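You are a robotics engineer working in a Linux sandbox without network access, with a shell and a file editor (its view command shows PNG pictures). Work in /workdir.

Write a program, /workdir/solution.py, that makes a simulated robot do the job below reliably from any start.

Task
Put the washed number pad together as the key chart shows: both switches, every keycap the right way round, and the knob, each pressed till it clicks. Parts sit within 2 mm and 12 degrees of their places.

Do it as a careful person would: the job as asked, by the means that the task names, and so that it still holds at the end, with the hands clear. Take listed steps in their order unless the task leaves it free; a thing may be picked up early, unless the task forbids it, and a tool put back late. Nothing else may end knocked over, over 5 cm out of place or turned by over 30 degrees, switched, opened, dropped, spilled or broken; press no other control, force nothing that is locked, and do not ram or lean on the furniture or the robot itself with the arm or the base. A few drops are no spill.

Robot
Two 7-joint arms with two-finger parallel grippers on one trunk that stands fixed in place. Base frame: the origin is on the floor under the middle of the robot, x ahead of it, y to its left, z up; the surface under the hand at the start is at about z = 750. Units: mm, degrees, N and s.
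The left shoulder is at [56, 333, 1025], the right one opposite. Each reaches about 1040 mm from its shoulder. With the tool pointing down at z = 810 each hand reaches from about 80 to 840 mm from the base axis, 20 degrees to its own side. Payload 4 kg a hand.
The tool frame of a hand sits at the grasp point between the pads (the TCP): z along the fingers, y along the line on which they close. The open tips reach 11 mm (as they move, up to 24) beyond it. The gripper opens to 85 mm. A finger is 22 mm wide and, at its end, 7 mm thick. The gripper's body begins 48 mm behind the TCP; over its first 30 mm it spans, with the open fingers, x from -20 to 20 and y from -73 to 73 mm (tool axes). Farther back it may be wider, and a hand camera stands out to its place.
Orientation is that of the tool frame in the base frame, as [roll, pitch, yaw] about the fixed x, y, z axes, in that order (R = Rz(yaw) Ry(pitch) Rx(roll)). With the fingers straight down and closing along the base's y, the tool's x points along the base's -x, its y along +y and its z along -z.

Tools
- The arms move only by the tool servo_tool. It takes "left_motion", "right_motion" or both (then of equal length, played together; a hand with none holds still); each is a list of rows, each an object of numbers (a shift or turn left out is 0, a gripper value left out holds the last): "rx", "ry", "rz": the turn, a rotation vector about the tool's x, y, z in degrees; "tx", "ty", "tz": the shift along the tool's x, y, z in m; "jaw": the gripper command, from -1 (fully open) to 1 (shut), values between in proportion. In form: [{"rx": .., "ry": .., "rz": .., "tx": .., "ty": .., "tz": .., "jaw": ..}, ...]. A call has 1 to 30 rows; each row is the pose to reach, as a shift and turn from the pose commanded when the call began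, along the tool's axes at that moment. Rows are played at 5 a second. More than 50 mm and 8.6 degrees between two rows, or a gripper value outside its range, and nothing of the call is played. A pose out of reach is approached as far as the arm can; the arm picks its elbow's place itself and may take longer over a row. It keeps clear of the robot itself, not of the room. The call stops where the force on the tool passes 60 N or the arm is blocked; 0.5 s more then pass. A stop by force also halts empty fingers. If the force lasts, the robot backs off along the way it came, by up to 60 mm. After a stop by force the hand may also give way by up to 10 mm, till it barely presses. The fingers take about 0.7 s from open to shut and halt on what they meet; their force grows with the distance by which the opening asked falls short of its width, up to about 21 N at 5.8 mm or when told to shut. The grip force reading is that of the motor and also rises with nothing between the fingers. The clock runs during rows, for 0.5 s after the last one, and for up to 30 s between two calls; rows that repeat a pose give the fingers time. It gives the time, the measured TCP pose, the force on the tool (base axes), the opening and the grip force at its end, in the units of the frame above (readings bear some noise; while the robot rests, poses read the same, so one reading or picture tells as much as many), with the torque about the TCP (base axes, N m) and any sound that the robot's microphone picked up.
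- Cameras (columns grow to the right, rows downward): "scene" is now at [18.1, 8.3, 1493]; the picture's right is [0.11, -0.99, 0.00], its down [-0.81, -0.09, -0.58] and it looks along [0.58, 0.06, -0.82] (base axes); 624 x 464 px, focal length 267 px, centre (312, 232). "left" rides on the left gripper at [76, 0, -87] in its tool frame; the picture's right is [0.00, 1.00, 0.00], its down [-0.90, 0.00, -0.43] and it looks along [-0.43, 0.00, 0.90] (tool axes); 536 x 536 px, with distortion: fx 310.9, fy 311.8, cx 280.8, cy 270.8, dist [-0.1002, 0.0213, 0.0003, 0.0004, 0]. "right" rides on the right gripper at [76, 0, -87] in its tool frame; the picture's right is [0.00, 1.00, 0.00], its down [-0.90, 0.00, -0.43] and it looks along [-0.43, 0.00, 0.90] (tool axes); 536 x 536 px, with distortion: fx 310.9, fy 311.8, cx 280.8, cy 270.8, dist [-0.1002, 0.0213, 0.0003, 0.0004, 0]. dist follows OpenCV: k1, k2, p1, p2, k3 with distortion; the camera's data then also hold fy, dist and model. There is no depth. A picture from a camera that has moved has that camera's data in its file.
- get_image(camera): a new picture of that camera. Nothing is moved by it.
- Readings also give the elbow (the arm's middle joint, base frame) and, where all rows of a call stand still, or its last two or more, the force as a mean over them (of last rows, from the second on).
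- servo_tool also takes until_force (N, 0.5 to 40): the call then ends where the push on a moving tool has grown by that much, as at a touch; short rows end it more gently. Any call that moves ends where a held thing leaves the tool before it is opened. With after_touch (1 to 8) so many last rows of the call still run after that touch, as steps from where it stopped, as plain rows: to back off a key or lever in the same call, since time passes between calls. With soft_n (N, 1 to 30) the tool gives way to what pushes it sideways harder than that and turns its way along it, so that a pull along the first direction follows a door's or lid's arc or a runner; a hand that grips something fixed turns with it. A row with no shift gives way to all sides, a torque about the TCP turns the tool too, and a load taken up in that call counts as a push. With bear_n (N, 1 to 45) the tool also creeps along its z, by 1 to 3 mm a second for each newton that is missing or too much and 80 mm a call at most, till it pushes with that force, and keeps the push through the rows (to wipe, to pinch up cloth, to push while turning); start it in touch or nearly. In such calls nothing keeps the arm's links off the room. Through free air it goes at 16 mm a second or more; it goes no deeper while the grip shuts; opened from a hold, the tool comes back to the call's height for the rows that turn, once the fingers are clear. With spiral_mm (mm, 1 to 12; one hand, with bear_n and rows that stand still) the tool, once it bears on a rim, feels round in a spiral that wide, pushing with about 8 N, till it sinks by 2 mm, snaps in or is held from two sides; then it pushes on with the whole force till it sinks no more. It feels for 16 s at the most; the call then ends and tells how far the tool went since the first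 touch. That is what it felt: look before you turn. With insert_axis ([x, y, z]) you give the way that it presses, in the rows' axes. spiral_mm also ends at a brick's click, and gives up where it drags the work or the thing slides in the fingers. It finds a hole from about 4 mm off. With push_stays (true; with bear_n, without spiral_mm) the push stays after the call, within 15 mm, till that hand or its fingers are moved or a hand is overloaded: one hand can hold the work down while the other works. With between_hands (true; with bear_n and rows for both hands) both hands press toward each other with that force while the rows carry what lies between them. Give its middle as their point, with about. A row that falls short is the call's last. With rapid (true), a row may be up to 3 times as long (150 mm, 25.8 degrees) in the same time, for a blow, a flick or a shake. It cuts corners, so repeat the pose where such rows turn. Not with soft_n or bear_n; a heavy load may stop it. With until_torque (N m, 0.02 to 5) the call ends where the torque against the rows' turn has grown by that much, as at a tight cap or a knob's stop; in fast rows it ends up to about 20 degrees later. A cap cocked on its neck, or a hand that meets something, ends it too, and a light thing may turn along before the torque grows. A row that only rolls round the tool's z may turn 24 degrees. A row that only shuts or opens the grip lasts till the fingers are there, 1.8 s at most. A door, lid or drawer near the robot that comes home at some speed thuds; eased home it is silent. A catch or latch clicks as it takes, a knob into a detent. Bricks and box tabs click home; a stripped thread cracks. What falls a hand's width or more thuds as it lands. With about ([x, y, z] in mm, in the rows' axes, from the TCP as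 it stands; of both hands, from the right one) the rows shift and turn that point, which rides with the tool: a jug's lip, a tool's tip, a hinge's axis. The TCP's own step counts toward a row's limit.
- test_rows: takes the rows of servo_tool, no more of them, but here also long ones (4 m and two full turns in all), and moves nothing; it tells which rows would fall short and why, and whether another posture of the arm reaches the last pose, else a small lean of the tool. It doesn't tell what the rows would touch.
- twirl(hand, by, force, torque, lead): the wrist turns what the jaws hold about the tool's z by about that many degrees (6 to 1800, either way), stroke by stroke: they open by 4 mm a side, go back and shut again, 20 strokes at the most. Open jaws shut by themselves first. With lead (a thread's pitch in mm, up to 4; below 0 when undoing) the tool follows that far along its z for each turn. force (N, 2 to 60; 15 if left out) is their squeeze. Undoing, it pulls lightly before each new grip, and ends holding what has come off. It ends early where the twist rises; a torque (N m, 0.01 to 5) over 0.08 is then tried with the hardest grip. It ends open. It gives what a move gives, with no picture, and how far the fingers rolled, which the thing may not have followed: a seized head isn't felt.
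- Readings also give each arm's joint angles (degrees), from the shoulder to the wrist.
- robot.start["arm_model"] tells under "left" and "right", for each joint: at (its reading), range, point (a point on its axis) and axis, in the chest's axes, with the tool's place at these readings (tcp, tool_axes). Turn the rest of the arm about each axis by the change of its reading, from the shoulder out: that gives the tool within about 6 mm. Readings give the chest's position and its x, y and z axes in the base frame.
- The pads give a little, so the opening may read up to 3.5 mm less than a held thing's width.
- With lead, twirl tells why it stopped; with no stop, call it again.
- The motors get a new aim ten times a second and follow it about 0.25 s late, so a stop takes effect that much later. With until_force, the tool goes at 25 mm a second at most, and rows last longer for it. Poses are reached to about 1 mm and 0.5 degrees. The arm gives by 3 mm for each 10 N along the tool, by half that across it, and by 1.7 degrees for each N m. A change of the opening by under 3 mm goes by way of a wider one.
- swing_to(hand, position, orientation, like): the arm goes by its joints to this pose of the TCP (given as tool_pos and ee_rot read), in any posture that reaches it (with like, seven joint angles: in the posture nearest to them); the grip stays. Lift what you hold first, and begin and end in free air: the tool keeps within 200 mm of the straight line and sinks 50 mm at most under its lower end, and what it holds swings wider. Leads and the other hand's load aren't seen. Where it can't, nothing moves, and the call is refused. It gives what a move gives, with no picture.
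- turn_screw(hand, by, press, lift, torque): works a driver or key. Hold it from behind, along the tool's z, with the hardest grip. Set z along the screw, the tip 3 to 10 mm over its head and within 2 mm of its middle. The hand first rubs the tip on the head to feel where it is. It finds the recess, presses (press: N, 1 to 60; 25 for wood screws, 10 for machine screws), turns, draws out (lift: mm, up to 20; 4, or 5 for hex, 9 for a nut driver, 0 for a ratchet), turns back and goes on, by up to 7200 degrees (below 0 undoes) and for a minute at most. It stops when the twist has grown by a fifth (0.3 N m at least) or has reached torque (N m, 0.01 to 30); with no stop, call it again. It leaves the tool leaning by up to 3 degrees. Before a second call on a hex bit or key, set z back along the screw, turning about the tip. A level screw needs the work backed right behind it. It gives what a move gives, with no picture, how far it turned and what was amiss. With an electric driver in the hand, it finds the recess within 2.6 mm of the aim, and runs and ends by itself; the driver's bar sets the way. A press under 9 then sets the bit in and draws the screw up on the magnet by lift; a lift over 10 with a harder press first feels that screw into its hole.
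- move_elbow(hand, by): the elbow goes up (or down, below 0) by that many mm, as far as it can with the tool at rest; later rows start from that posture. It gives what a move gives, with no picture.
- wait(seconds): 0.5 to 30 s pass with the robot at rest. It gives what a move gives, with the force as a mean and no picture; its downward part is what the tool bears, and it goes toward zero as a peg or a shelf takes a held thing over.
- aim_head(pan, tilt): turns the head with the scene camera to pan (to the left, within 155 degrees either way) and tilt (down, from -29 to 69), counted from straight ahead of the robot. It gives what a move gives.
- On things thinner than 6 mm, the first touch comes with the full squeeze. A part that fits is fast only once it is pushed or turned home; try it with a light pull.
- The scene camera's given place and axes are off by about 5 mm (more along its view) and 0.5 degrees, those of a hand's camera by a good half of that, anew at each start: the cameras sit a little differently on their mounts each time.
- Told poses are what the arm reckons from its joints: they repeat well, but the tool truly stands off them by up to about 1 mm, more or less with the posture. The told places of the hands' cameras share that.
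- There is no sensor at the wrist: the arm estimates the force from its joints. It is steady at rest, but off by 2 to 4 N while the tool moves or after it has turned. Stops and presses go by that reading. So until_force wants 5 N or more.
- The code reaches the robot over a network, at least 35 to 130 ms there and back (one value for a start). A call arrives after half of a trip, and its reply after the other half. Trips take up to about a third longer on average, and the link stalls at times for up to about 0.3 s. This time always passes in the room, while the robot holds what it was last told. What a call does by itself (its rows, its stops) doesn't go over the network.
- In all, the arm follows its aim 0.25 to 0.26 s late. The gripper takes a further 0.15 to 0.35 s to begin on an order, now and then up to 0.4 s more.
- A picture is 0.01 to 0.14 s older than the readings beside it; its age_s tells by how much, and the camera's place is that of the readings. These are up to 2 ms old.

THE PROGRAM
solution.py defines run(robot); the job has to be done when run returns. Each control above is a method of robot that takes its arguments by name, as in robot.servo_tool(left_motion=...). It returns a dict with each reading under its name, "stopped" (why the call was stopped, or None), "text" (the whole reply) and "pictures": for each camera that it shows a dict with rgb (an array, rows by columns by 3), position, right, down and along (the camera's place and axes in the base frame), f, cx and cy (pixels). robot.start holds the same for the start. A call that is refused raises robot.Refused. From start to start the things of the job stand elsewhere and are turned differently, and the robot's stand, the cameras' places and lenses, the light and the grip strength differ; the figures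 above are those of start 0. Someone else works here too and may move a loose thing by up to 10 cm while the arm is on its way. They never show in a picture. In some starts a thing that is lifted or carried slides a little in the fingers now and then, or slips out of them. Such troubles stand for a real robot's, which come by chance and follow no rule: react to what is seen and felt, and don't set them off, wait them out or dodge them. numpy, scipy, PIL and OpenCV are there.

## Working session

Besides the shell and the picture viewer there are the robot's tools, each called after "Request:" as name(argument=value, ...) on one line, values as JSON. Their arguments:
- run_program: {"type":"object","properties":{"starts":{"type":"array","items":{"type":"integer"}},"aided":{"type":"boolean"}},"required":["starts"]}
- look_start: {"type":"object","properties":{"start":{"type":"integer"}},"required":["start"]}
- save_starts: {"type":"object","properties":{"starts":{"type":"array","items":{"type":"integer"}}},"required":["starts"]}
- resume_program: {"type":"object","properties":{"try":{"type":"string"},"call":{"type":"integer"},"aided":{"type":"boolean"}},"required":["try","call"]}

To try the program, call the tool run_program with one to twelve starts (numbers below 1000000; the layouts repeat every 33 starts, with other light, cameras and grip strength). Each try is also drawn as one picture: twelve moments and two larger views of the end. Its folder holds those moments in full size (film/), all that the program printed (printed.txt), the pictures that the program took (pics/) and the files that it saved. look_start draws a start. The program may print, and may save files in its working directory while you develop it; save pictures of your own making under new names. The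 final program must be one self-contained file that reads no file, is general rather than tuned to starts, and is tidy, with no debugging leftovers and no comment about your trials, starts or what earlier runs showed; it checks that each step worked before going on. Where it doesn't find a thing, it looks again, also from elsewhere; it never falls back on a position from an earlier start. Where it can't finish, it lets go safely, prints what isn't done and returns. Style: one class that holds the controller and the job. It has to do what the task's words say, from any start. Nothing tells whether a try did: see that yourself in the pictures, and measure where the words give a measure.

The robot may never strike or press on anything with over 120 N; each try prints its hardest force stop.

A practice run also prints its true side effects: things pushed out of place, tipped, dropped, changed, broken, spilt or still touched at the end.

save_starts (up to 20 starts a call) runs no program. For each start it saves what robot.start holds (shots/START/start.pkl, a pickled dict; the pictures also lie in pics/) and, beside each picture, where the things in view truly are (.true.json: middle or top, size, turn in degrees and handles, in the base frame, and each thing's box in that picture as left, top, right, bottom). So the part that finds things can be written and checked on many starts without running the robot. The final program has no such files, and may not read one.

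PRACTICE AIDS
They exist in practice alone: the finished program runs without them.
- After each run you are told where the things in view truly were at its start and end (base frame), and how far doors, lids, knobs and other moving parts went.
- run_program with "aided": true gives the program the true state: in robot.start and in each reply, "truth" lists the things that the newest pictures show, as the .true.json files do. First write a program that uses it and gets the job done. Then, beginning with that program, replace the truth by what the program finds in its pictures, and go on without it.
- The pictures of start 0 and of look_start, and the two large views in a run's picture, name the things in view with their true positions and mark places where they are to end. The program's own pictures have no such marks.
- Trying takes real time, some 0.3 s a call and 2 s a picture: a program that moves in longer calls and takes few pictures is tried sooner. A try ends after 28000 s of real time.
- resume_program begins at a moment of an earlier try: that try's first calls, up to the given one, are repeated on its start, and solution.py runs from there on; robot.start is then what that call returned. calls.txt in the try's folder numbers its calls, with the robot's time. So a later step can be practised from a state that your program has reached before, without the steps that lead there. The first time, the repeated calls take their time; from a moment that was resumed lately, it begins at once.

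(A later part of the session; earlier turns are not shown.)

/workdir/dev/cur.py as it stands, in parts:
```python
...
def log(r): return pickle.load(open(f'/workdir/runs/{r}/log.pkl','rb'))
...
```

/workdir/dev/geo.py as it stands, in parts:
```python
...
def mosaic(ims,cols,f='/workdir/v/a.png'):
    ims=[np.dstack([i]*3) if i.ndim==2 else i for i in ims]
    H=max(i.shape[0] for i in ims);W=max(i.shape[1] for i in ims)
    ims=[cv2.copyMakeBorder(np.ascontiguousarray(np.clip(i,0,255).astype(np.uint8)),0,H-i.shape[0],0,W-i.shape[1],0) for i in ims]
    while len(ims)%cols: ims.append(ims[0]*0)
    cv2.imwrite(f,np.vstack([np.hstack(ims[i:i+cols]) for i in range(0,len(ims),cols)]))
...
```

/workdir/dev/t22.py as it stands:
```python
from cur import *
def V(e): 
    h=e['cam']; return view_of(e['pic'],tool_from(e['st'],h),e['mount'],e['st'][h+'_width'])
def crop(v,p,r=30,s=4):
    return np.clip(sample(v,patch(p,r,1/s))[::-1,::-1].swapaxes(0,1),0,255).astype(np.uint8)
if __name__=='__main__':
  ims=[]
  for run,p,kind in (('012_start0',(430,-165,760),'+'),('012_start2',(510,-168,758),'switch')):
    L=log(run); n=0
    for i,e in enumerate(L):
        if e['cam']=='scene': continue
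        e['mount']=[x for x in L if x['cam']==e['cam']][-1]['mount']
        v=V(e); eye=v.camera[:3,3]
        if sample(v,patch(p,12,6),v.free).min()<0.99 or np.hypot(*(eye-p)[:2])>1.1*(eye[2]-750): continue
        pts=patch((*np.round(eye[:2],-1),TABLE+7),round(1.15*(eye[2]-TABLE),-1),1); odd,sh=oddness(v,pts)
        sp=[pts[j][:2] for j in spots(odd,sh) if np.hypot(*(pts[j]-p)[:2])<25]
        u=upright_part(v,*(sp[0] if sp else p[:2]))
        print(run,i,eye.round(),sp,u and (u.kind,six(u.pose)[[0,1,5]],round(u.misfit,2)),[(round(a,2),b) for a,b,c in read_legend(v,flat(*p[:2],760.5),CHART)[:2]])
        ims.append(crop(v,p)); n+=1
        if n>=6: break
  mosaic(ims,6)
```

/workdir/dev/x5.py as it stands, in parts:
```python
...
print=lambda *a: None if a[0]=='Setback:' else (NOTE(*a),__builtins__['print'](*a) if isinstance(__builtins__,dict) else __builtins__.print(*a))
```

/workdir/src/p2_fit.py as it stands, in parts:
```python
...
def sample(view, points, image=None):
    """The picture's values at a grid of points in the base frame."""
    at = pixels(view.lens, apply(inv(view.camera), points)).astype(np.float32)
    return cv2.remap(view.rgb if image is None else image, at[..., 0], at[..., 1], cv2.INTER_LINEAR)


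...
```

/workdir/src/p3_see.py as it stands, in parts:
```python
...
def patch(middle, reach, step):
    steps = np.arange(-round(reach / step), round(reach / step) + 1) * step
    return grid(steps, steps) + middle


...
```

Request:
run_program(starts=[16,17,18,19,20,21], aided=true)

```text
start 16: the program ran to its end; ended at 792 s after 402 calls; force stops 0; side effects: none; picture: runs/025_start16/film.png
truly, at the start (base frame, mm): number pad middle [556.0, -14.0, 763.0], turned -93.0 degrees; loose key switch middle [551.0, -119.0, 758.0], turned -73.0 degrees; loose key switch middle [444.0, -136.0, 758.0], turned -82.0 degrees; lock keycap middle [653.0, 39.0, 755.0], turned -169.0 degrees; divide keycap middle [607.0, 247.0, 755.0], turned 55.0 degrees; times keycap middle [442.0, -52.0, 755.0], turned -89.0 degrees; minus keycap middle [542.0, 98.0, 755.0], turned -169.0 degrees; seven keycap middle [429.0, 67.0, 755.0], turned -59.0 degrees; eight keycap middle [480.0, 179.0, 755.0], turned 152.0 degrees; nine keycap middle [517.0, -94.0, 755.0], turned -177.0 degrees; plus keycap middle [434.0, -188.0, 755.0], turned 85.0 degrees; four keycap middle [473.0, 132.0, 755.0], turned -50.0 degrees; five keycap middle [615.0, -147.0, 755.0], turned -135.0 degrees; six keycap middle [524.0, 174.0, 755.0], turned -89.0 degrees; one keycap middle [503.0, -156.0, 755.0], turned 177.0 degrees; two keycap middle [560.0, 154.0, 755.0], turned 18.0 degrees
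truly, at the end (base frame, mm): number pad middle [556.0, -16.0, 763.0], turned -91.0 degrees; loose key switch middle [551.0, -119.0, 758.0], turned -73.0 degrees; loose key switch middle [439.0, 3.0, 758.0], turned -82.0 degrees; lock keycap middle [653.0, 39.0, 755.0], turned -169.0 degrees; divide keycap middle [607.0, 247.0, 755.0], turned 55.0 degrees; times keycap middle [442.0, -52.0, 755.0], turned -89.0 degrees; minus keycap middle [542.0, 98.0, 755.0], turned -169.0 degrees; seven keycap middle [429.0, 67.0, 755.0], turned -59.0 degrees; eight keycap middle [480.0, 179.0, 755.0], turned 152.0 degrees; nine keycap middle [517.0, -94.0, 755.0], turned -177.0 degrees; plus keycap middle [434.0, -188.0, 755.0], turned 85.0 degrees; four keycap middle [473.0, 132.0, 755.0], turned -50.0 degrees; five keycap middle [615.0, -147.0, 755.0], turned -135.0 degrees; six keycap middle [524.0, 174.0, 755.0], turned -89.0 degrees; one keycap middle [503.0, -156.0, 755.0], turned 177.0 degrees; two keycap middle [560.0, 154.0, 755.0], turned 18.0 degrees
Stopped: no success with the part 'switch'. Not mounted: switch under Num, switch under Enter, Num, Enter, 7, 3, ., /, +, *, -, 8, 9, 4, 5, 6, 1, 2, 0, knob

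start 17: the program ran to its end; ended at 1193 s after 830 calls; force stops 0; side effects: none; picture: runs/025_start17/film.png
truly, at the start (base frame, mm): number pad middle [697.0, -95.0, 763.0], turned -87.0 degrees; loose key switch middle [657.0, -170.0, 758.0], turned -78.0 degrees; loose key switch middle [515.0, -226.0, 758.0], turned -79.0 degrees; lock keycap middle [587.0, -79.0, 755.0], turned 35.0 degrees; divide keycap middle [713.0, 27.0, 755.0], turned 124.0 degrees; times keycap middle [534.0, -180.0, 755.0], turned -60.0 degrees; minus keycap middle [642.0, -15.0, 755.0], turned -120.0 degrees; seven keycap middle [522.0, -118.0, 755.0], turned -84.0 degrees; eight keycap middle [555.0, 85.0, 755.0], turned -10.0 degrees; nine keycap middle [644.0, -240.0, 755.0], turned -169.0 degrees; plus keycap middle [555.0, -317.0, 755.0], turned -79.0 degrees; four keycap middle [519.0, 43.0, 755.0], turned -79.0 degrees; five keycap middle [722.0, -182.0, 755.0], turned 137.0 degrees; one keycap middle [712.0, -241.0, 755.0], turned -166.0 degrees; two keycap middle [560.0, 24.0, 755.0], turned -51.0 degrees; three keycap middle [639.0, 221.0, 755.0], turned -82.0 degrees
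truly, at the end (base frame, mm): number pad middle [697.0, -95.0, 763.0], turned -88.0 degrees; loose key switch middle [721.0, -66.0, 769.0], turned -88.0 degrees; lock keycap middle [721.0, -66.0, 778.0], turned -89.0 degrees; times keycap middle [534.0, -180.0, 755.0], turned -60.0 degrees; seven keycap middle [702.0, -66.0, 778.0], turned -88.0 degrees; plus keycap middle [695.0, -124.0, 778.0], turned -88.0 degrees; six keycap middle [755.0, 17.0, 755.0], turned 13.0 degrees; enter keycap middle [657.0, -125.0, 778.0], turned -90.0 degrees; zero keycap middle [677.0, -27.0, 758.0], turned -129.0 degrees; volume knob middle [697.0, 86.0, 758.0], turned -15.0 degrees; key chart middle [678.0, -411.0, 865.0], turned -92.0 degrees
Stopped: no success with the part '5'. Not mounted: *, -, 9, 5, 6, 1, 0, knob

start 18: the program ran to its end; ended at 650 s after 358 calls; force stops 0; side effects: none; picture: runs/025_start18/film.png
truly, at the start (base frame, mm): number pad middle [607.0, 6.0, 763.0], turned -86.0 degrees; loose key switch middle [708.0, 9.0, 758.0], turned -91.0 degrees; loose key switch middle [590.0, -100.0, 758.0], turned -88.0 degrees; lock keycap middle [786.0, 53.0, 755.0], turned 34.0 degrees; divide keycap middle [565.0, 243.0, 755.0], turned -143.0 degrees; times keycap middle [506.0, -136.0, 755.0], turned 45.0 degrees; minus keycap middle [659.0, 133.0, 755.0], turned -103.0 degrees; seven keycap middle [579.0, 86.0, 755.0], turned 85.0 degrees; eight keycap middle [501.0, 155.0, 755.0], turned -21.0 degrees; nine keycap middle [615.0, -134.0, 755.0], turned -167.0 degrees; plus keycap middle [480.0, -262.0, 755.0], turned 41.0 degrees; four keycap middle [657.0, 177.0, 755.0], turned -87.0 degrees; five keycap middle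 [708.0, -79.0, 755.0], turned -101.0 degrees; six keycap middle [619.0, 131.0, 755.0], turned -100.0 degrees; one keycap middle [534.0, -95.0, 755.0], turned -152.0 degrees; two keycap middle [479.0, 82.0, 755.0], turned -41.0 degrees
truly, at the end (base frame, mm): number pad middle [607.0, 6.0, 763.0], turned -86.0 degrees; loose key switch middle [631.0, 36.0, 769.0], turned -87.0 degrees; loose key switch middle [559.0, -55.0, 758.0], turned 82.0 degrees; divide keycap middle [565.0, 243.0, 755.0], turned -143.0 degrees; times keycap middle [506.0, -136.0, 755.0], turned 45.0 degrees; minus keycap middle [659.0, 133.0, 755.0], turned -103.0 degrees; seven keycap middle [579.0, 86.0, 755.0], turned 85.0 degrees; eight keycap middle [501.0, 155.0, 755.0], turned -21.0 degrees; nine keycap middle [615.0, -134.0, 755.0], turned -167.0 degrees; plus keycap middle [480.0, -262.0, 755.0], turned 41.0 degrees; four keycap middle [657.0, 177.0, 755.0], turned -87.0 degrees; five keycap middle [708.0, -79.0, 755.0], turned -101.0 degrees; six keycap middle [619.0, 131.0, 755.0], turned -100.0 degrees; one keycap middle [534.0, -95.0, 755.0], turned -152.0 degrees; two keycap middle [479.0, 82.0, 755.0], turned -41.0 degrees; three keycap middle [601.0, 306.0, 755.0], turned -63.0 degrees
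Stopped: no success with the part 'switch'. Not mounted: switch under Enter, Num, Enter, 7, 3, ., /, +, *, -, 8, 9, 4, 5, 6, 1, 2, 0, knob

start 19: the program ran to its end; ended at 1604 s after 1072 calls; force stops 0; side effects: np times is still touched; picture: runs/025_start19/film.png
truly, at the start (base frame, mm): number pad middle [622.0, -56.0, 763.0], turned -84.0 degrees; loose key switch middle [689.0, -148.0, 758.0], turned -93.0 degrees; loose key switch middle [591.0, -149.0, 758.0], turned -66.0 degrees; lock keycap middle [791.0, -23.0, 755.0], turned 139.0 degrees; divide keycap middle [492.0, 235.0, 755.0], turned -103.0 degrees; times keycap middle [471.0, -174.0, 755.0], turned -175.0 degrees; minus keycap middle [677.0, 65.0, 755.0], turned 24.0 degrees; seven keycap middle [469.0, 31.0, 755.0], turned 120.0 degrees; eight keycap middle [478.0, 79.0, 755.0], turned -144.0 degrees; nine keycap middle [591.0, -199.0, 755.0], turned 170.0 degrees; plus keycap middle [498.0, -239.0, 755.0], turned -81.0 degrees; four keycap middle [552.0, 108.0, 755.0], turned 74.0 degrees; five keycap middle [650.0, -175.0, 755.0], turned -6.0 degrees; six keycap middle [600.0, 58.0, 755.0], turned -3.0 degrees; one keycap middle [538.0, -195.0, 755.0], turned 173.0 degrees; two keycap middle [611.0, 93.0, 755.0], turned -86.0 degrees
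truly, at the end (base frame, mm): number pad middle [622.0, -56.0, 763.0], turned -84.0 degrees; loose key switch middle [644.0, -25.0, 769.0], turned -84.0 degrees; loose key switch middle [584.0, -89.0, 769.0], turned -84.0 degrees; lock keycap middle [644.0, -25.0, 778.0], turned -83.0 degrees; divide keycap middle [646.0, -44.0, 778.0], turned -81.0 degrees; times keycap middle [648.0, -62.0, 785.0], turned -84.0 degrees; minus keycap middle [650.0, -82.0, 778.0], turned -84.0 degrees; seven keycap middle [625.0, -27.0, 778.0], turned -84.0 degrees; eight keycap middle [627.0, -46.0, 778.0], turned -84.0 degrees; nine keycap middle [591.0, -199.0, 755.0], turned 170.0 degrees; plus keycap middle [622.0, -85.0, 778.0], turned -84.0 degrees; four keycap middle [606.0, -29.0, 778.0], turned -84.0 degrees; five keycap middle [608.0, -48.0, 778.0], turned -79.0 degrees; six keycap middle [660.0, -110.0, 755.0], turned -73.0 degrees; one keycap middle [587.0, -31.0, 778.0], turned -83.0 degrees; two keycap middle [589.0, -50.0, 778.0], turned -83.0 degrees
truly, parts that move: silver laptop lid turns from 0 (shut) to 130 (open) degrees: -0 at the start, -0 to -0 on the way, -0 at the end; socket box switch turns from -12 (shut) to 12 (open) degrees: 12 at the start, 12 to 12 on the way, 12 at the end
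e "solution.py", line 818, in servo
    self.call("servo_tool", **{self.hand + "_motion": rows}, **options)
    ~~~~~~~~~^^^^^^^^^^^^^^^^^^^^^^^^^^^^^^^^^^^^^^^^^^^^^^^^^^^^^^^^^^
  File "solution.py", line 810, in call
    self.state.update(getattr(self.robot, control)(**arguments))
                      ~~~~~~~~~~~~~~~~~~~~~~~~~~~~^^^^^^^^^^^^^
  File "solution.py", line 1560, in f
    if _N[0]>1400 or len(_LOG)>260 or _t.time()-_T0>3300: raise RuntimeError('practice cap')
                                                          ^^^^^^^^^^^^^^^^^^^^^^^^^^^^^^^^^^
RuntimeError: practice cap

start 20: the program ran to its end; ended at 1146 s after 612 calls; force stops 0; side effects: none; picture: runs/025_start20/film.png
truly, at the start (base frame, mm): number pad middle [597.0, 43.0, 763.0], turned -90.0 degrees; loose key switch middle [567.0, -73.0, 758.0], turned -108.0 degrees; loose key switch middle [421.0, -111.0, 758.0], turned -85.0 degrees; lock keycap middle [589.0, 204.0, 755.0], turned -7.0 degrees; divide keycap middle [495.0, 253.0, 755.0], turned 116.0 degrees; times keycap middle [420.0, -30.0, 755.0], turned -156.0 degrees; minus keycap middle [630.0, 170.0, 755.0], turned -13.0 degrees; seven keycap middle [451.0, 113.0, 755.0], turned 64.0 degrees; eight keycap middle [433.0, 180.0, 755.0], turned -35.0 degrees; nine keycap middle [470.0, -44.0, 755.0], turned 113.0 degrees; plus keycap middle [477.0, -139.0, 755.0], turned -132.0 degrees; four keycap middle [496.0, 185.0, 755.0], turned -97.0 degrees; five keycap middle [607.0, -74.0, 755.0], turned 107.0 degrees; six keycap middle [643.0, 131.0, 755.0], turned -87.0 degrees; one keycap middle [466.0, -193.0, 755.0], turned -98.0 degrees; two keycap middle [542.0, 170.0, 755.0], turned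 -93.0 degrees
truly, at the end (base frame, mm): number pad middle [597.0, 43.0, 763.0], turned -90.0 degrees; loose key switch middle [610.0, -14.0, 758.0], turned -79.0 degrees; loose key switch middle [623.0, 71.0, 769.0], turned -90.0 degrees; lock keycap middle [589.0, 204.0, 755.0], turned -7.0 degrees; divide keycap middle [495.0, 253.0, 755.0], turned 116.0 degrees; times keycap middle [420.0, -30.0, 755.0], turned -156.0 degrees; minus keycap middle [630.0, 170.0, 755.0], turned -13.0 degrees; seven keycap middle [451.0, 113.0, 755.0], turned 64.0 degrees; eight keycap middle [433.0, 180.0, 755.0], turned -35.0 degrees; nine keycap middle [470.0, -44.0, 755.0], turned 113.0 degrees; plus keycap middle [477.0, -139.0, 755.0], turned -132.0 degrees; four keycap middle [496.0, 185.0, 755.0], turned -97.0 degrees; five keycap middle [607.0, -74.0, 755.0], turned 107.0 degrees; six keycap middle [643.0, 131.0, 755.0], turned -87.0 degrees; one keycap middle [466.0, -193.0, 755.0], turned -98.0 degrees; two keycap middle [542.0, 170.0, 755.0], turned -93.0 degrees
Stopped: no success with the part 'switch'. Not mounted: switch under Enter, Num, Enter, 7, 3, ., /, +, *, -, 8, 9, 4, 5, 6, 1, 2, 0, knob

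start 21: the program ran to its end; ended at 1034 s after 545 calls; force stops 0; side effects: none; picture: runs/025_start21/film.png
truly, at the start (base frame, mm): number pad middle [645.0, -165.0, 763.0], turned -89.0 degrees; loose key switch middle [536.0, -181.0, 758.0], turned -61.0 degrees; loose key switch middle [625.0, -284.0, 758.0], turned 13.0 degrees; lock keycap middle [652.0, 10.0, 755.0], turned 170.0 degrees; divide keycap middle [581.0, 122.0, 755.0], turned -56.0 degrees; times keycap middle [490.0, -170.0, 755.0], turned 169.0 degrees; minus keycap middle [658.0, -42.0, 755.0], turned 24.0 degrees; seven keycap middle [469.0, -69.0, 755.0], turned -57.0 degrees; eight keycap middle [601.0, -61.0, 755.0], turned -170.0 degrees; nine keycap middle [508.0, -219.0, 755.0], turned -171.0 degrees; plus keycap middle [474.0, -352.0, 755.0], turned -98.0 degrees; four keycap middle [568.0, 43.0, 755.0], turned -120.0 degrees; five keycap middle [584.0, -281.0, 755.0], turned -75.0 degrees; six keycap middle [547.0, -117.0, 755.0], turned -112.0 degrees; one keycap middle [541.0, -339.0, 755.0], turned -169.0 degrees; two keycap middle [547.0, -4.0, 755.0], turned -76.0 degrees
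truly, at the end (base frame, mm): number pad middle [645.0, -165.0, 763.0], turned -89.0 degrees; loose key switch middle [604.0, -194.0, 769.0], turned -89.0 degrees; lock keycap middle [541.0, -49.0, 755.0], turned 91.0 degrees; divide keycap middle [581.0, 122.0, 755.0], turned -56.0 degrees; times keycap middle [490.0, -170.0, 755.0], turned 169.0 degrees; seven keycap middle [469.0, -69.0, 755.0], turned -57.0 degrees; eight keycap middle [601.0, -61.0, 755.0], turned -170.0 degrees; nine keycap middle [508.0, -219.0, 755.0], turned -171.0 degrees; plus keycap middle [474.0, -352.0, 755.0], turned -98.0 degrees; four keycap middle [568.0, 43.0, 755.0], turned -120.0 degrees; five keycap middle [584.0, -281.0, 755.0], turned -75.0 degrees; six keycap middle [547.0, -117.0, 755.0], turned -112.0 degrees; one keycap middle [541.0, -339.0, 755.0], turned -169.0 degrees; two keycap middle [547.0, -4.0, 755.0], turned -76.0 degrees; three keycap middle [504.0, 17.0, 755.0], turned 146.0 degrees; enter keycap middle [509.0, -445.0, 755.0], turned 48.0 degrees
Stopped: no success with the part 'switch'. Not mounted: switch under Num, Num, Enter, 7, 3, ., /, +, *, -, 8, 9, 4, 5, 6, 1, 2, 0, knob
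```

```bash
cd /workdir; cat > dev/story.py <<'E'
import sys,re,glob
a,b=(int(x) for x in sys.argv[2:4]) if len(sys.argv)>3 else (0,9999)
for d in sorted(glob.glob('/workdir/runs/'+sys.argv[1]+'*')):
    print('==',d); out=[]; last=None
    for l in open(d+'/say.txt'):
        w=l.split()
        if not w or not w[0].isdigit(): continue
        if not a<=int(w[0])<=b: continue
        t=' '.join(w[2:]); t=re.sub(r'(\d\d)\.\d+',r'\1',t); t=re.sub(r'[\[\]\(\),]','',t).replace('np.float64','')
        if w[2] in('pad','mount','loose','legend','held','release','in','shut','pressed'): continue
        if w[2]=='>':
            if 'heard' not in t and 'stopped' not in t: continue
            t=re.sub(r'-?[\d.]+ -?[\d.]+ -?[\d.]+$','',t[2:]).replace('heard: ','')[:60]
        if w[2]=='grip': t=f'G {w[3]} {w[4][0]}'
        if w[2]=='TRUE':
            if t==last: continue
            last=t
        out.append((f'{w[0]}{w[1]} ' if w[2] in('grip','search','SETBACK') else '')+t.replace('SETBACK','!')[:110])
    print(' | '.join(out))
E
for s in 16 18 20 21; do python3 dev/story.py 025_start$s | cut -c1-2300; done
```

```text
== /workdir/runs/025_start16
23p9 G switch r | == DROP switch 11 -76 | 31p9 ! dropped | 31p9 search switch | TRUE switch 551 -119 758 106 -2.0 -10 -73 0 439 3.0 758 -10 -120 -10 -82 0 | examined switch 550 -119 757 0 0.24 0.4065689 | stray switch False 14 -50 10 0.032644536 | examined switch 550 -119 757 0 0.2 0.41986895 | stray switch False 12 -50 10 0.055515762 | 115p38 ! not gripped | 116p38 search switch | TRUE switch 551 -119 758 105 0.0 -7.0 -73 0 439 3.0 758 -11 -118 -7.0 -82 0 | examined switch 550 -119 757 0 0.22 0.4071639 | stray switch False 34 -34 20 0.09084619 | examined switch 550 -120 757 0 0.19 0.4068612 | 165p59 ! no free way for the arm |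 165p59 search switch | TRUE switch 551 -119 758 105 -1.0 -8.0 -73 0 439 3.0 758 -12 -119 -8.0 -82 0 | examined switch 550 -120 757 0 0.18 0.39435583 | stray switch False 14 -50 10 0.061506942 | stray switch False 12 -50 10 0.12642868 | 235p86 ! not gripped | 237p86 search switch | TRUE switch 551 -119 758 104 -1.0 -7.0 -73 0 | stray switch False 12 -50 10 0.042620465 | examined switch 550 -120 757 0 0.21 0.3996387 | examined switch 549 -120 757 0 0.21 0.40802485 | stray switch False 14 -48 10 0.05826199 | 320p117 ! not gripped | 321p117 search switch | TRUE switch 551 -119 758 103 -2.0 -7.0 -73 0 439 3.0 758 -16 -118 -7.0 -82 0 | examined switch 550 -120 757 0 0.36 0.41629344 | examined switch 550 -120 757 0 0.23 0.41123623 | stray switch False 12 -50 10 0.061179988 | stray switch False 12 -50 10 0.08425579 | 397p148 ! not gripped | Stopped: no success with the part 'switch'. Not mounted: switch under Num switch under Enter Num Enter 7 3 . / | wall 1100
== /workdir/runs/025_start18
25p9 G switch r | stopped in row 1 right hand: the held thing left the tool; t | 32p9 ! lost on the way | 32p9 search switch | TRUE switch 708 9.0 758 5.0 100 -10 -91 0 581 -103 756 107 -35 -12 -104 112 | examined switch 579 -106 757 90 0.3 0.49428868 | set down switch 559 -136 758 31 1 | 53p12 search switch | TRUE switch 708 9.0 758 5.0 100 -10 -91 0 561 -147 756 150 -58 -12 -85 112 | examined switch 559 -147 756 112 0.38 0.5940795 | set down switch 539 -173 760 68 2 | 73p15 search switch | TRUE switch 708 9.0 758 5.0 100 -10 -91 0 540 -180 758 181 -81 -10 95 68 | examined switch 539 -180 758 68 0.08 0.54769754 | 87p18 ! not gripped | 88p18 search switch | TRUE switch 708 9.0 758 5.0 100 -10 -91 0 537 -265 758 266 -90 -10 91 0 | examined switch 535 -265 757 0 0.22 0.44990546 | 98p22 G switch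 r | stopped in row 8 right hand: the held thing left the tool; t | 105p22 ! lost on the way | 105p22 search switch | TRUE switch 708 9.0 758 5.0 100 -10 -91 0 547 -223 758 225 -77 -10 92 0 | examined switch 546 -223 757 0 0.2 0.40296268 | 114p26 G switch r | == DROP switch 55 -52 | 122p26 ! dropped | 122p26 search switch | TRUE switch 708 9.0 758 5.0 100 -10 -91 0 559 -55 758 58 -53 -10 82 0 | examined switch 707 9.08 757 0 0.22 0.29872918 | 136p32 G switch r | snap  | 157p34 ! not where it was seen | 157p34 search switch | TRUE switch 631 36 769 -28 26 3.0 -86 0 559 -55 758 58 -52 -8.0 82 0 | stray switch False 12 -50 10 0.04235568 | examined switch 658 309 757 90 0.59 -0.070806116 | stray switch False 8.0 -52 10 0.16017357 | 268p73 ! not gripped | 269p73 search switch | TRUE switch 631 36 769 -28 25 3.0 -86 0 559 -55 758 58 -53 -8.0 82 0 | stray switch False 4.0 -54 10 0.10530586 | stray switch False 8.0 -52 10 0.11410681 | 353p104 ! not gripped | Stopped: no success with the part 'switch'. Not mounted: switch under Enter Num Enter 7 3 . / + * - 8 9 4 5 6  | wall 975
== /workdir/runs/025_start20
24p9 G switch r | == DROP switch 55 11 | 32p9 ! dropped | 32p9 search switch | TRUE switch 610 -14 758 56 13 -10 -79 0 421 -111 758 154 -176 -10 -85 0 | examined switch 609 -13 757 0 0.3 -0.090368986 | stray switch False 10 -50 10 0.05377641 | examined switch 712 56 757 135 0.38 -0.01263085 | examined switch 786 82 757 90 0.43 -0.010045916 | examined switch 786 89 756 112 0.41 0.0018518567 | examined switch 754 40 756 112 0.37 -0.016054004 | examined switch 420 -111 757 0 0.24 0.41132897 | examined switch 611 350 757 0 0.74 -0.10402381 | stray switch False 24 -16 10 0.07351469 | 156p51 ! not gripped | 157p51 search switch | TRUE switch 421 -111 758 155 -177 -9.0 -85 0 | examined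 switch 422 -111 757 0 0.18 0.33325693 | 166p55 G switch l | snap  | 187p57 ! not where it was seen | 187p57 search switch | TRUE switch 610 -14 758 57 12 -8.0 -79 0 623 72 769 -29 24 3.0 -90 0 | examined switch 610 -13 757 0 0.29 -0.057192683 | stray switch False 10 -50 10 0.09402194 | examined switch 760 41 757 90 0.48 0.11755854 | examined switch 775 177 756 112 0.45 0.18428262 | 292p92 ! not gripped | 293p92 search switch | TRUE switch 610 -14 758 58 12 -8.0 -79 0 623 72 769 -28 25 3.0 -90 0 | stray switch False 8.0 -50 10 0.10353028 | examined switch 793 71 757 135 0.63 0.06481479 | examined switch 612 352 756 112 0.88 -0.12274199 | examined switch 658 330 757 0 0.65 -0.050982803 | stray switch False 10 -50 10 0.092974186 | 406p132 ! not gripped | stopped in row 2 left hand: the held thing left the tool; th | 407p132 search switch | TRUE switch 610 -14 758 58 12 -9.0 -79 0 | examined switch 610 -13 757 0 0.29 -0.054223567 | stray switch False 8.0 -50 10 0.09589523 | stray switch False 12 -50 10 0.042797204 | 500p158 ! not gripped | 501p158 search switch | TRUE switch 610 -14 758 57 13 -9.0 -79 0 623 71 769 -28 25 2.0 -90 0 | examined switch 609 -13 757 0 0.3 -0.08186954 | examined switch 650 -79 757 90 0.39 0.012138724 | examined switch 740 39 758 68 0.6 0.010450214 | stray switch False 12 -50 10 0.051675417 | examined switch 614 353 757 90 0.88 -0.10579546 | stray switch False 10 -50 10 0.09938443 | 609p196 ! not gripped | Stopped: no success with the part 'switch'. Not mounted: switch under Enter Num Enter 7 3 . / + * - 8 9 4 5 6  | wall 1468
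== /workdir/runs/025_start21
24p9 G switch r | == DROP switch 7.97 78 | 32p9 ! dropped | 32p9 search switch | TRUE switch 723 -173 758 9.0 78 -11 -81 0 625 -284 758 119 -22 -11 13 0 | examined switch 723 -172 757 0 0.27 -0.32961947 | examined switch 624 -284 757 0 0.27 0.4233851 | 48p15 G switch r | 53p15 ! not gripped | 58p17 G switch r | snap  | 79p19 ! not where it was seen | 79p19 search switch | TRUE switch 723 -173 758 10 78 -9.0 -81 0 604 -194 769 29 -41 2.0 -89 0 | examined switch 723 -171 757 0 0.28 -0.32413512 | stray switch False 24 -40 15 0.048949588 | examined switch 773 -128 757 90 0.48 -0.05180517 | examined switch 813 -96 757 135 0.73 -0.025867894 | examined switch 651 11 757 90 0.69 0.7489825 | set down switch 607 -0.03 756 16 2 | stopped in row 8 right hand: the held thing left the tool; t | 133p37 ! lost on the way | 133p37 search switch | examined switch 626 10 757 90 0.68 0.7125162 | set down switch 607 -0.03 756 16 2 | 155p40 search switch | examined switch 606 -1.02 757 90 0.69 0.76367176 | set down switch 607 -0.03 752 16 2 | 175p43 search switch | examined switch 603 0.49 758 68 0.74 0.74738926 | set down switch 609 -0.0 754 1.0 2 | 197p46 search switch | examined switch 609 0.15 757 0 0.68 0.7572379 | 209p51 ! not where it was seen | 209p51 search switch | examined switch 722 -171 757 0 0.27 -0.3420652 | stray switch False 24 -42 10 0.036262643 | examined switch 772 -128 757 90 0.45 -0.04435721 | examined switch 813 -98 756 112 0.84 -0.01685296 | examined switch 609 0.0 757 0 0.67 0.7577089 | 277p78 ! not where it was seen | 277p78 search switch | TRUE switch 723 -173 758 9.0 77 -9.0 -81 0 604 -194 769 29 -42 2.0 -89 0 | examined switch 723 -171 757 0 0.26 -0.3306838 | stray switch False 24 -40 15 0.045010827 | examined switch 810 -94 758 68 0.68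 -0.03109382 | examined switch 607 5.06 757 135 0.59 0.7380053 | set down switch 610 -6.6 759 61 2 | 328p94 search switch | TRUE switch 723 -173 758 10 78 -9.0 -81 0 604 -194 769 29 -41 2.0 -89 0 | examined switch 606 -9.36 757 90 0.66 0.77148885 | set down switch 607 -0.03 752 16 2 | 348p97 search switch | examined switch 605 -0.05 758 68 0.73 0.7562628 | set down switch 598 -0.02 757 9.0 2 | 368p100 search switch | examined switch 596 -3.53 758 68 0.66 0.7351556 | set down switch 609 -0.0 753 1.0 2 | 388p103 search swit
```

```bash
cd /workdir; for s in 17 19; do python3 dev/story.py 025_start$s | sed 's/TRUE \([^ ]*\) [^ ]* [^ ]* [^ ]*/T/g' | cut -c1-4200; done; cd dev; cat > t46.py <<'E'
from t22 import *
ims=[]
for run,p in (('025_start16',(439,3,758)),('025_start18',(559,-55,758)),('025_start20',(610,-14,758)),('025_start21',(723,-173,758))):
    L=log(run); o=[]
    for i,e in enumerate(L):
        if e['cam']=='scene' or i<(27 if '18' in run else 10): continue
        v=V(e); eye=v.camera[:3,3]
        if sample(v,patch(p,12,6),v.free).min()<0.99 or np.hypot(*(eye-p)[:2])>0.8*(eye[2]-750): continue
        o.append(i); ims.append(crop(v,p,30,2.5)[...,::-1])
        if len(o)>=8: break
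    print(run,o); ims+=[ims[-1]*0]*(8-len(o)); del L
mosaic(ims,8)
E
python3 t46.py
```

```text
== /workdir/runs/025_start17
26p9 G switch r | == DROP switch -49 -1.87 | 34p9 ! dropped | 34p9 search switch | T 73 -44 -9.0 -78 0 690 -4.0 758 -91 -3.0 -9.0 -85 0 | stray switch False 12 -40 10 0.024021547 | examined switch 690 -4.2 757 0 0.31 0.33604288 | 54p17 G switch r | snap  | 72p18 search switch | T 73 -44 -8.0 -78 0 657 -125 769 28 -41 3.0 -88 0 | stray switch False 22 -40 15 0.016301887 | examined switch 656 -170 757 0 0.39 0.42653504 | 87p24 G switch r | snap  | 108p26 G Enter r | == DROP Enter 9.99 -33 | 116p26 ! dropped | 117p26 search Enter | T Enter False 14 -34 10 0.6582951 | set down Enter 600 -190 755 0.0 3 | 135p28 search Enter | examined Enter 598 -197 758 98 1.15 1.8615165 | set down Enter 600 -192 758 24 2 | 156p31 search Enter | 160p33 G Enter r | snap  | 183p37 G Num r | snap  | 205p41 G 7 r | stopped in row 8 right hand: the held thing left the tool; t | 212p41 ! lost on the way | 213p41 search 7 | T -29 6.0 13 -88 0 | stray 7 True -30 6.0 15 0.6355058 | snap  | 226p44 G . r | snap  | 250p48 G 3 l | == DROP 3 4.3 -37 | 258p48 ! dropped | 259p48 search 3 | T -7.0 -50 9.0 -178 92 | stray 3 False -8.0 -52 20 0.4562543 | set down 3 570 -120 757 0.0 4 | 279p50 search 3 | T 20 -127 -9.0 -177 98 | examined 3 569 -120 758 98 0.67 0.63104063 | set down 3 570 -122 758 24 2 | 298p53 search 3 | T 23 -128 -12 179 0 | 302p55 G 3 r | snap  | 324p59 G + r | snap  | 346p63 G / r | set down / 670 30 750 0.0 2 | 357p63 search / | T -126 -21 -12 -178 0 | 361p65 G / r | snap  | 383p69 G 4 r | snap  | 405p73 G 2 r | snap  | 427p77 G 0 r | == DROP 0 -58 -27 | 435p77 ! dropped | 436p77 search 0 | T G 8 r | snap  | 462p83 G 5 r | == DROP 5 -21 -44 | 470p83 ! dropped | 471p83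 search 5 | T -63 -48 -5.0 156 101 | stray 5 False -44 -26 10 0.090171225 | stray 5 False -46 -28 10 0.08137528 | 568p117 ! not gripped | 569p117 search 5 | T -64 -41 -8.0 173 98 | stray 5 False -42 58 10 0.04296147 | stray 5 False -20 -44 10 0.026648717 | 641p145 search 5 | T -64 -41 -9.0 173 98 | stray 5 False -44 56 10 0.029897304 | stray 5 False -44 56 10 0.059039358 | 723p175 ! not gripped | 724p175 search 5 | T -64 -41 -8.0 173 98 | stray 5 False -42 58 10 0.05212106 | stray 5 False -44 56 10 0.046839606 | 827p211 ! not gripped | Stopped: no success with the part '5'. Not mounted: * - 9 5 6 1 0 knob | wall 1619
== /workdir/runs/025_start19
23p9 G switch r | == DROP switch -34 72 | 31p9 ! dropped | 31p9 search switch | T 99 54 -11 -93 0 733 5.0 758 -48 115 -11 -63 0 | stray switch False 12 -50 10 0.027206467 | examined switch 687 -148 757 0 0.24 0.46541512 | examined switch 688 -148 757 0 0.34 0.47670946 | examined switch 820 -56 757 135 0.47 0.026805788 | examined switch 662 254 757 90 0.78 -0.09643555 | stray switch False 14 -34 10 0.026595127 | 139p49 search switch | T 100 58 -8.0 -93 0 733 5.0 758 -48 117 -8.0 -63 0 | examined switch 688 -148 757 0 0.24 0.4752472 | stray switch False 20 22 10 0.024487479 | examined switch 687 -148 757 0 0.31 0.47071218 | stray switch False 8.0 -52 10 0.09992945 | 229p78 ! not gripped | 231p78 search switch | T 98 57 -7.0 -93 0 733 5.0 758 -49 118 -7.0 -63 0 | examined switch 689 -148 757 0 0.13 0.3866197 | 241p82 G switch r | snap  | 262p84 G switch r | snap  | 283p86 G Enter r | == DROP Enter 34 -80 | 291p86 ! dropped | 292p86 search Enter | T 32 -117 -12 -83 180 | examined Enter 504 -101 758 98 1.11 1.9898465 | set down Enter 509 -127 761 24 2 | 313p89 search Enter | T Enter 508 -130 758 98 1.08 2.0605683 | set down Enter 510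 -132 759 24 2 | 334p92 search Enter | T 68 -119 -13 94 0 | 339p94 G Enter r | snap  | 362p98 G Num r | set down Num 750 -70 750 0.0 1 | 373p98 search Num | T 27 127 -12 96 0 | 377p100 G Num r | snap  | 400p104 G 7 r | snap  | 423p108 G . r | snap  | 447p112 G 3 l | snap  | 470p116 G / l | snap  | 493p120 G + r | snap  | 515p124 G 2 r | snap  | 538p128 G 6 r | == DROP 6 56 32 | 546p128 ! dropped | 547p128 search 6 | T 57 34 -12 -73 0 | 551p130 G 4 r | snap  | 574p134 G 1 r | == DROP 1 -28 -82 | 582p134 ! dropped | 583p134 search 1 | T -27 -82 -13 -72 0 | 587p136 G 8 r | == DROP 8 -7.14 10 | 595p136 ! dropped | 596p136 search 8 | T -2.0 -4.0 9.0 -84 45 | stray 8 False -4.0 -2.0 10 0.55427855 | 608p138 ! not gripped | 609p138 search 8 | T -1.0 4.0 10 -82 45 | stray 8 False -4.0 6.0 10 0.5689168 | 629p143 ! not gripped | stopped in row 1 right hand: the held thing left the tool; t | 630p143 search 8 | T -2.0 2.0 10 -71 36 | examined 8 780 -53 758 98 1.05 0.016231626 | examined 8 792 10 758 98 0.64 -0.008949667 | stray 8 False -4.0 2.0 10 0.600157 | 676p157 ! not gripped | stopped in row 1 right hand: the held thing left the tool; t | 677p157 search 8 | T -2.0 2.0 10 -71 41 | stray 8 False -4.0 2.0 10 0.57257664 | 723p172 ! not gripped | 724p172 search 8 | T -1.0 7.0 10 -84 45 | examined 8 794 2.86 755 0 0.89 0.0018597841 | stray 8 False -6.0 8.0 10 0.5495057 | 775p188 ! not gripped | 776p188 search 8 | T -3.0 7.0 11 -84 44 | examined 8 792 -78 755 0 0.6 -0.017017215 | stray 8 False -6.0 8.0 10 0.5564133 | pop  | 829p205 ! not gripped | stopped in row 1 left hand: the held thing left the tool; th | 830p205 search 8 | T -3.0 8.0 11 -84 45 | examined 8 822 99 755 0 1.15 0.13101585 | stray 8 False -6.0 8.0 10 0.5247055 | 874p219 ! not gripped | stopped in row 1 left hand: the held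 thing left the tool; th | 875p219 search 8 | T -4.0 4.0 14 -71 19 | examined 8 711 -146 758 98 0.61 -0.011719868 | stray 8 False -6.0 4.0 15 0.5772095 | set down 8 600 40 750 0.0 2 | 926p234 search 8 | T -100 -8.0 -11 -88 0 | snap  | 936p236 G 8 l | snap  | 958p240 G 0 l | snap  | 980p244 G * l | == DROP * -60 53 | 988p244 ! dropped | 989p244 search * | T -60 52 -11 -98 0 | 993p246 G 1 l | snap  | 1015p250 G - l | snap  | 1038p254 G 5 r | snap  | 1060p258 G * r | Traceback most recent call last: | e "solution.py" line 818 in servo | wall 2096
025_start16 [10, 15, 16, 17, 19, 20, 23, 37]
025_start18 [27, 28, 29, 34, 35, 36, 37, 38]
025_start20 [10, 11, 12, 13, 14, 15, 16, 17]
025_start21 [10, 11, 12, 17, 19, 20, 21, 22]
```

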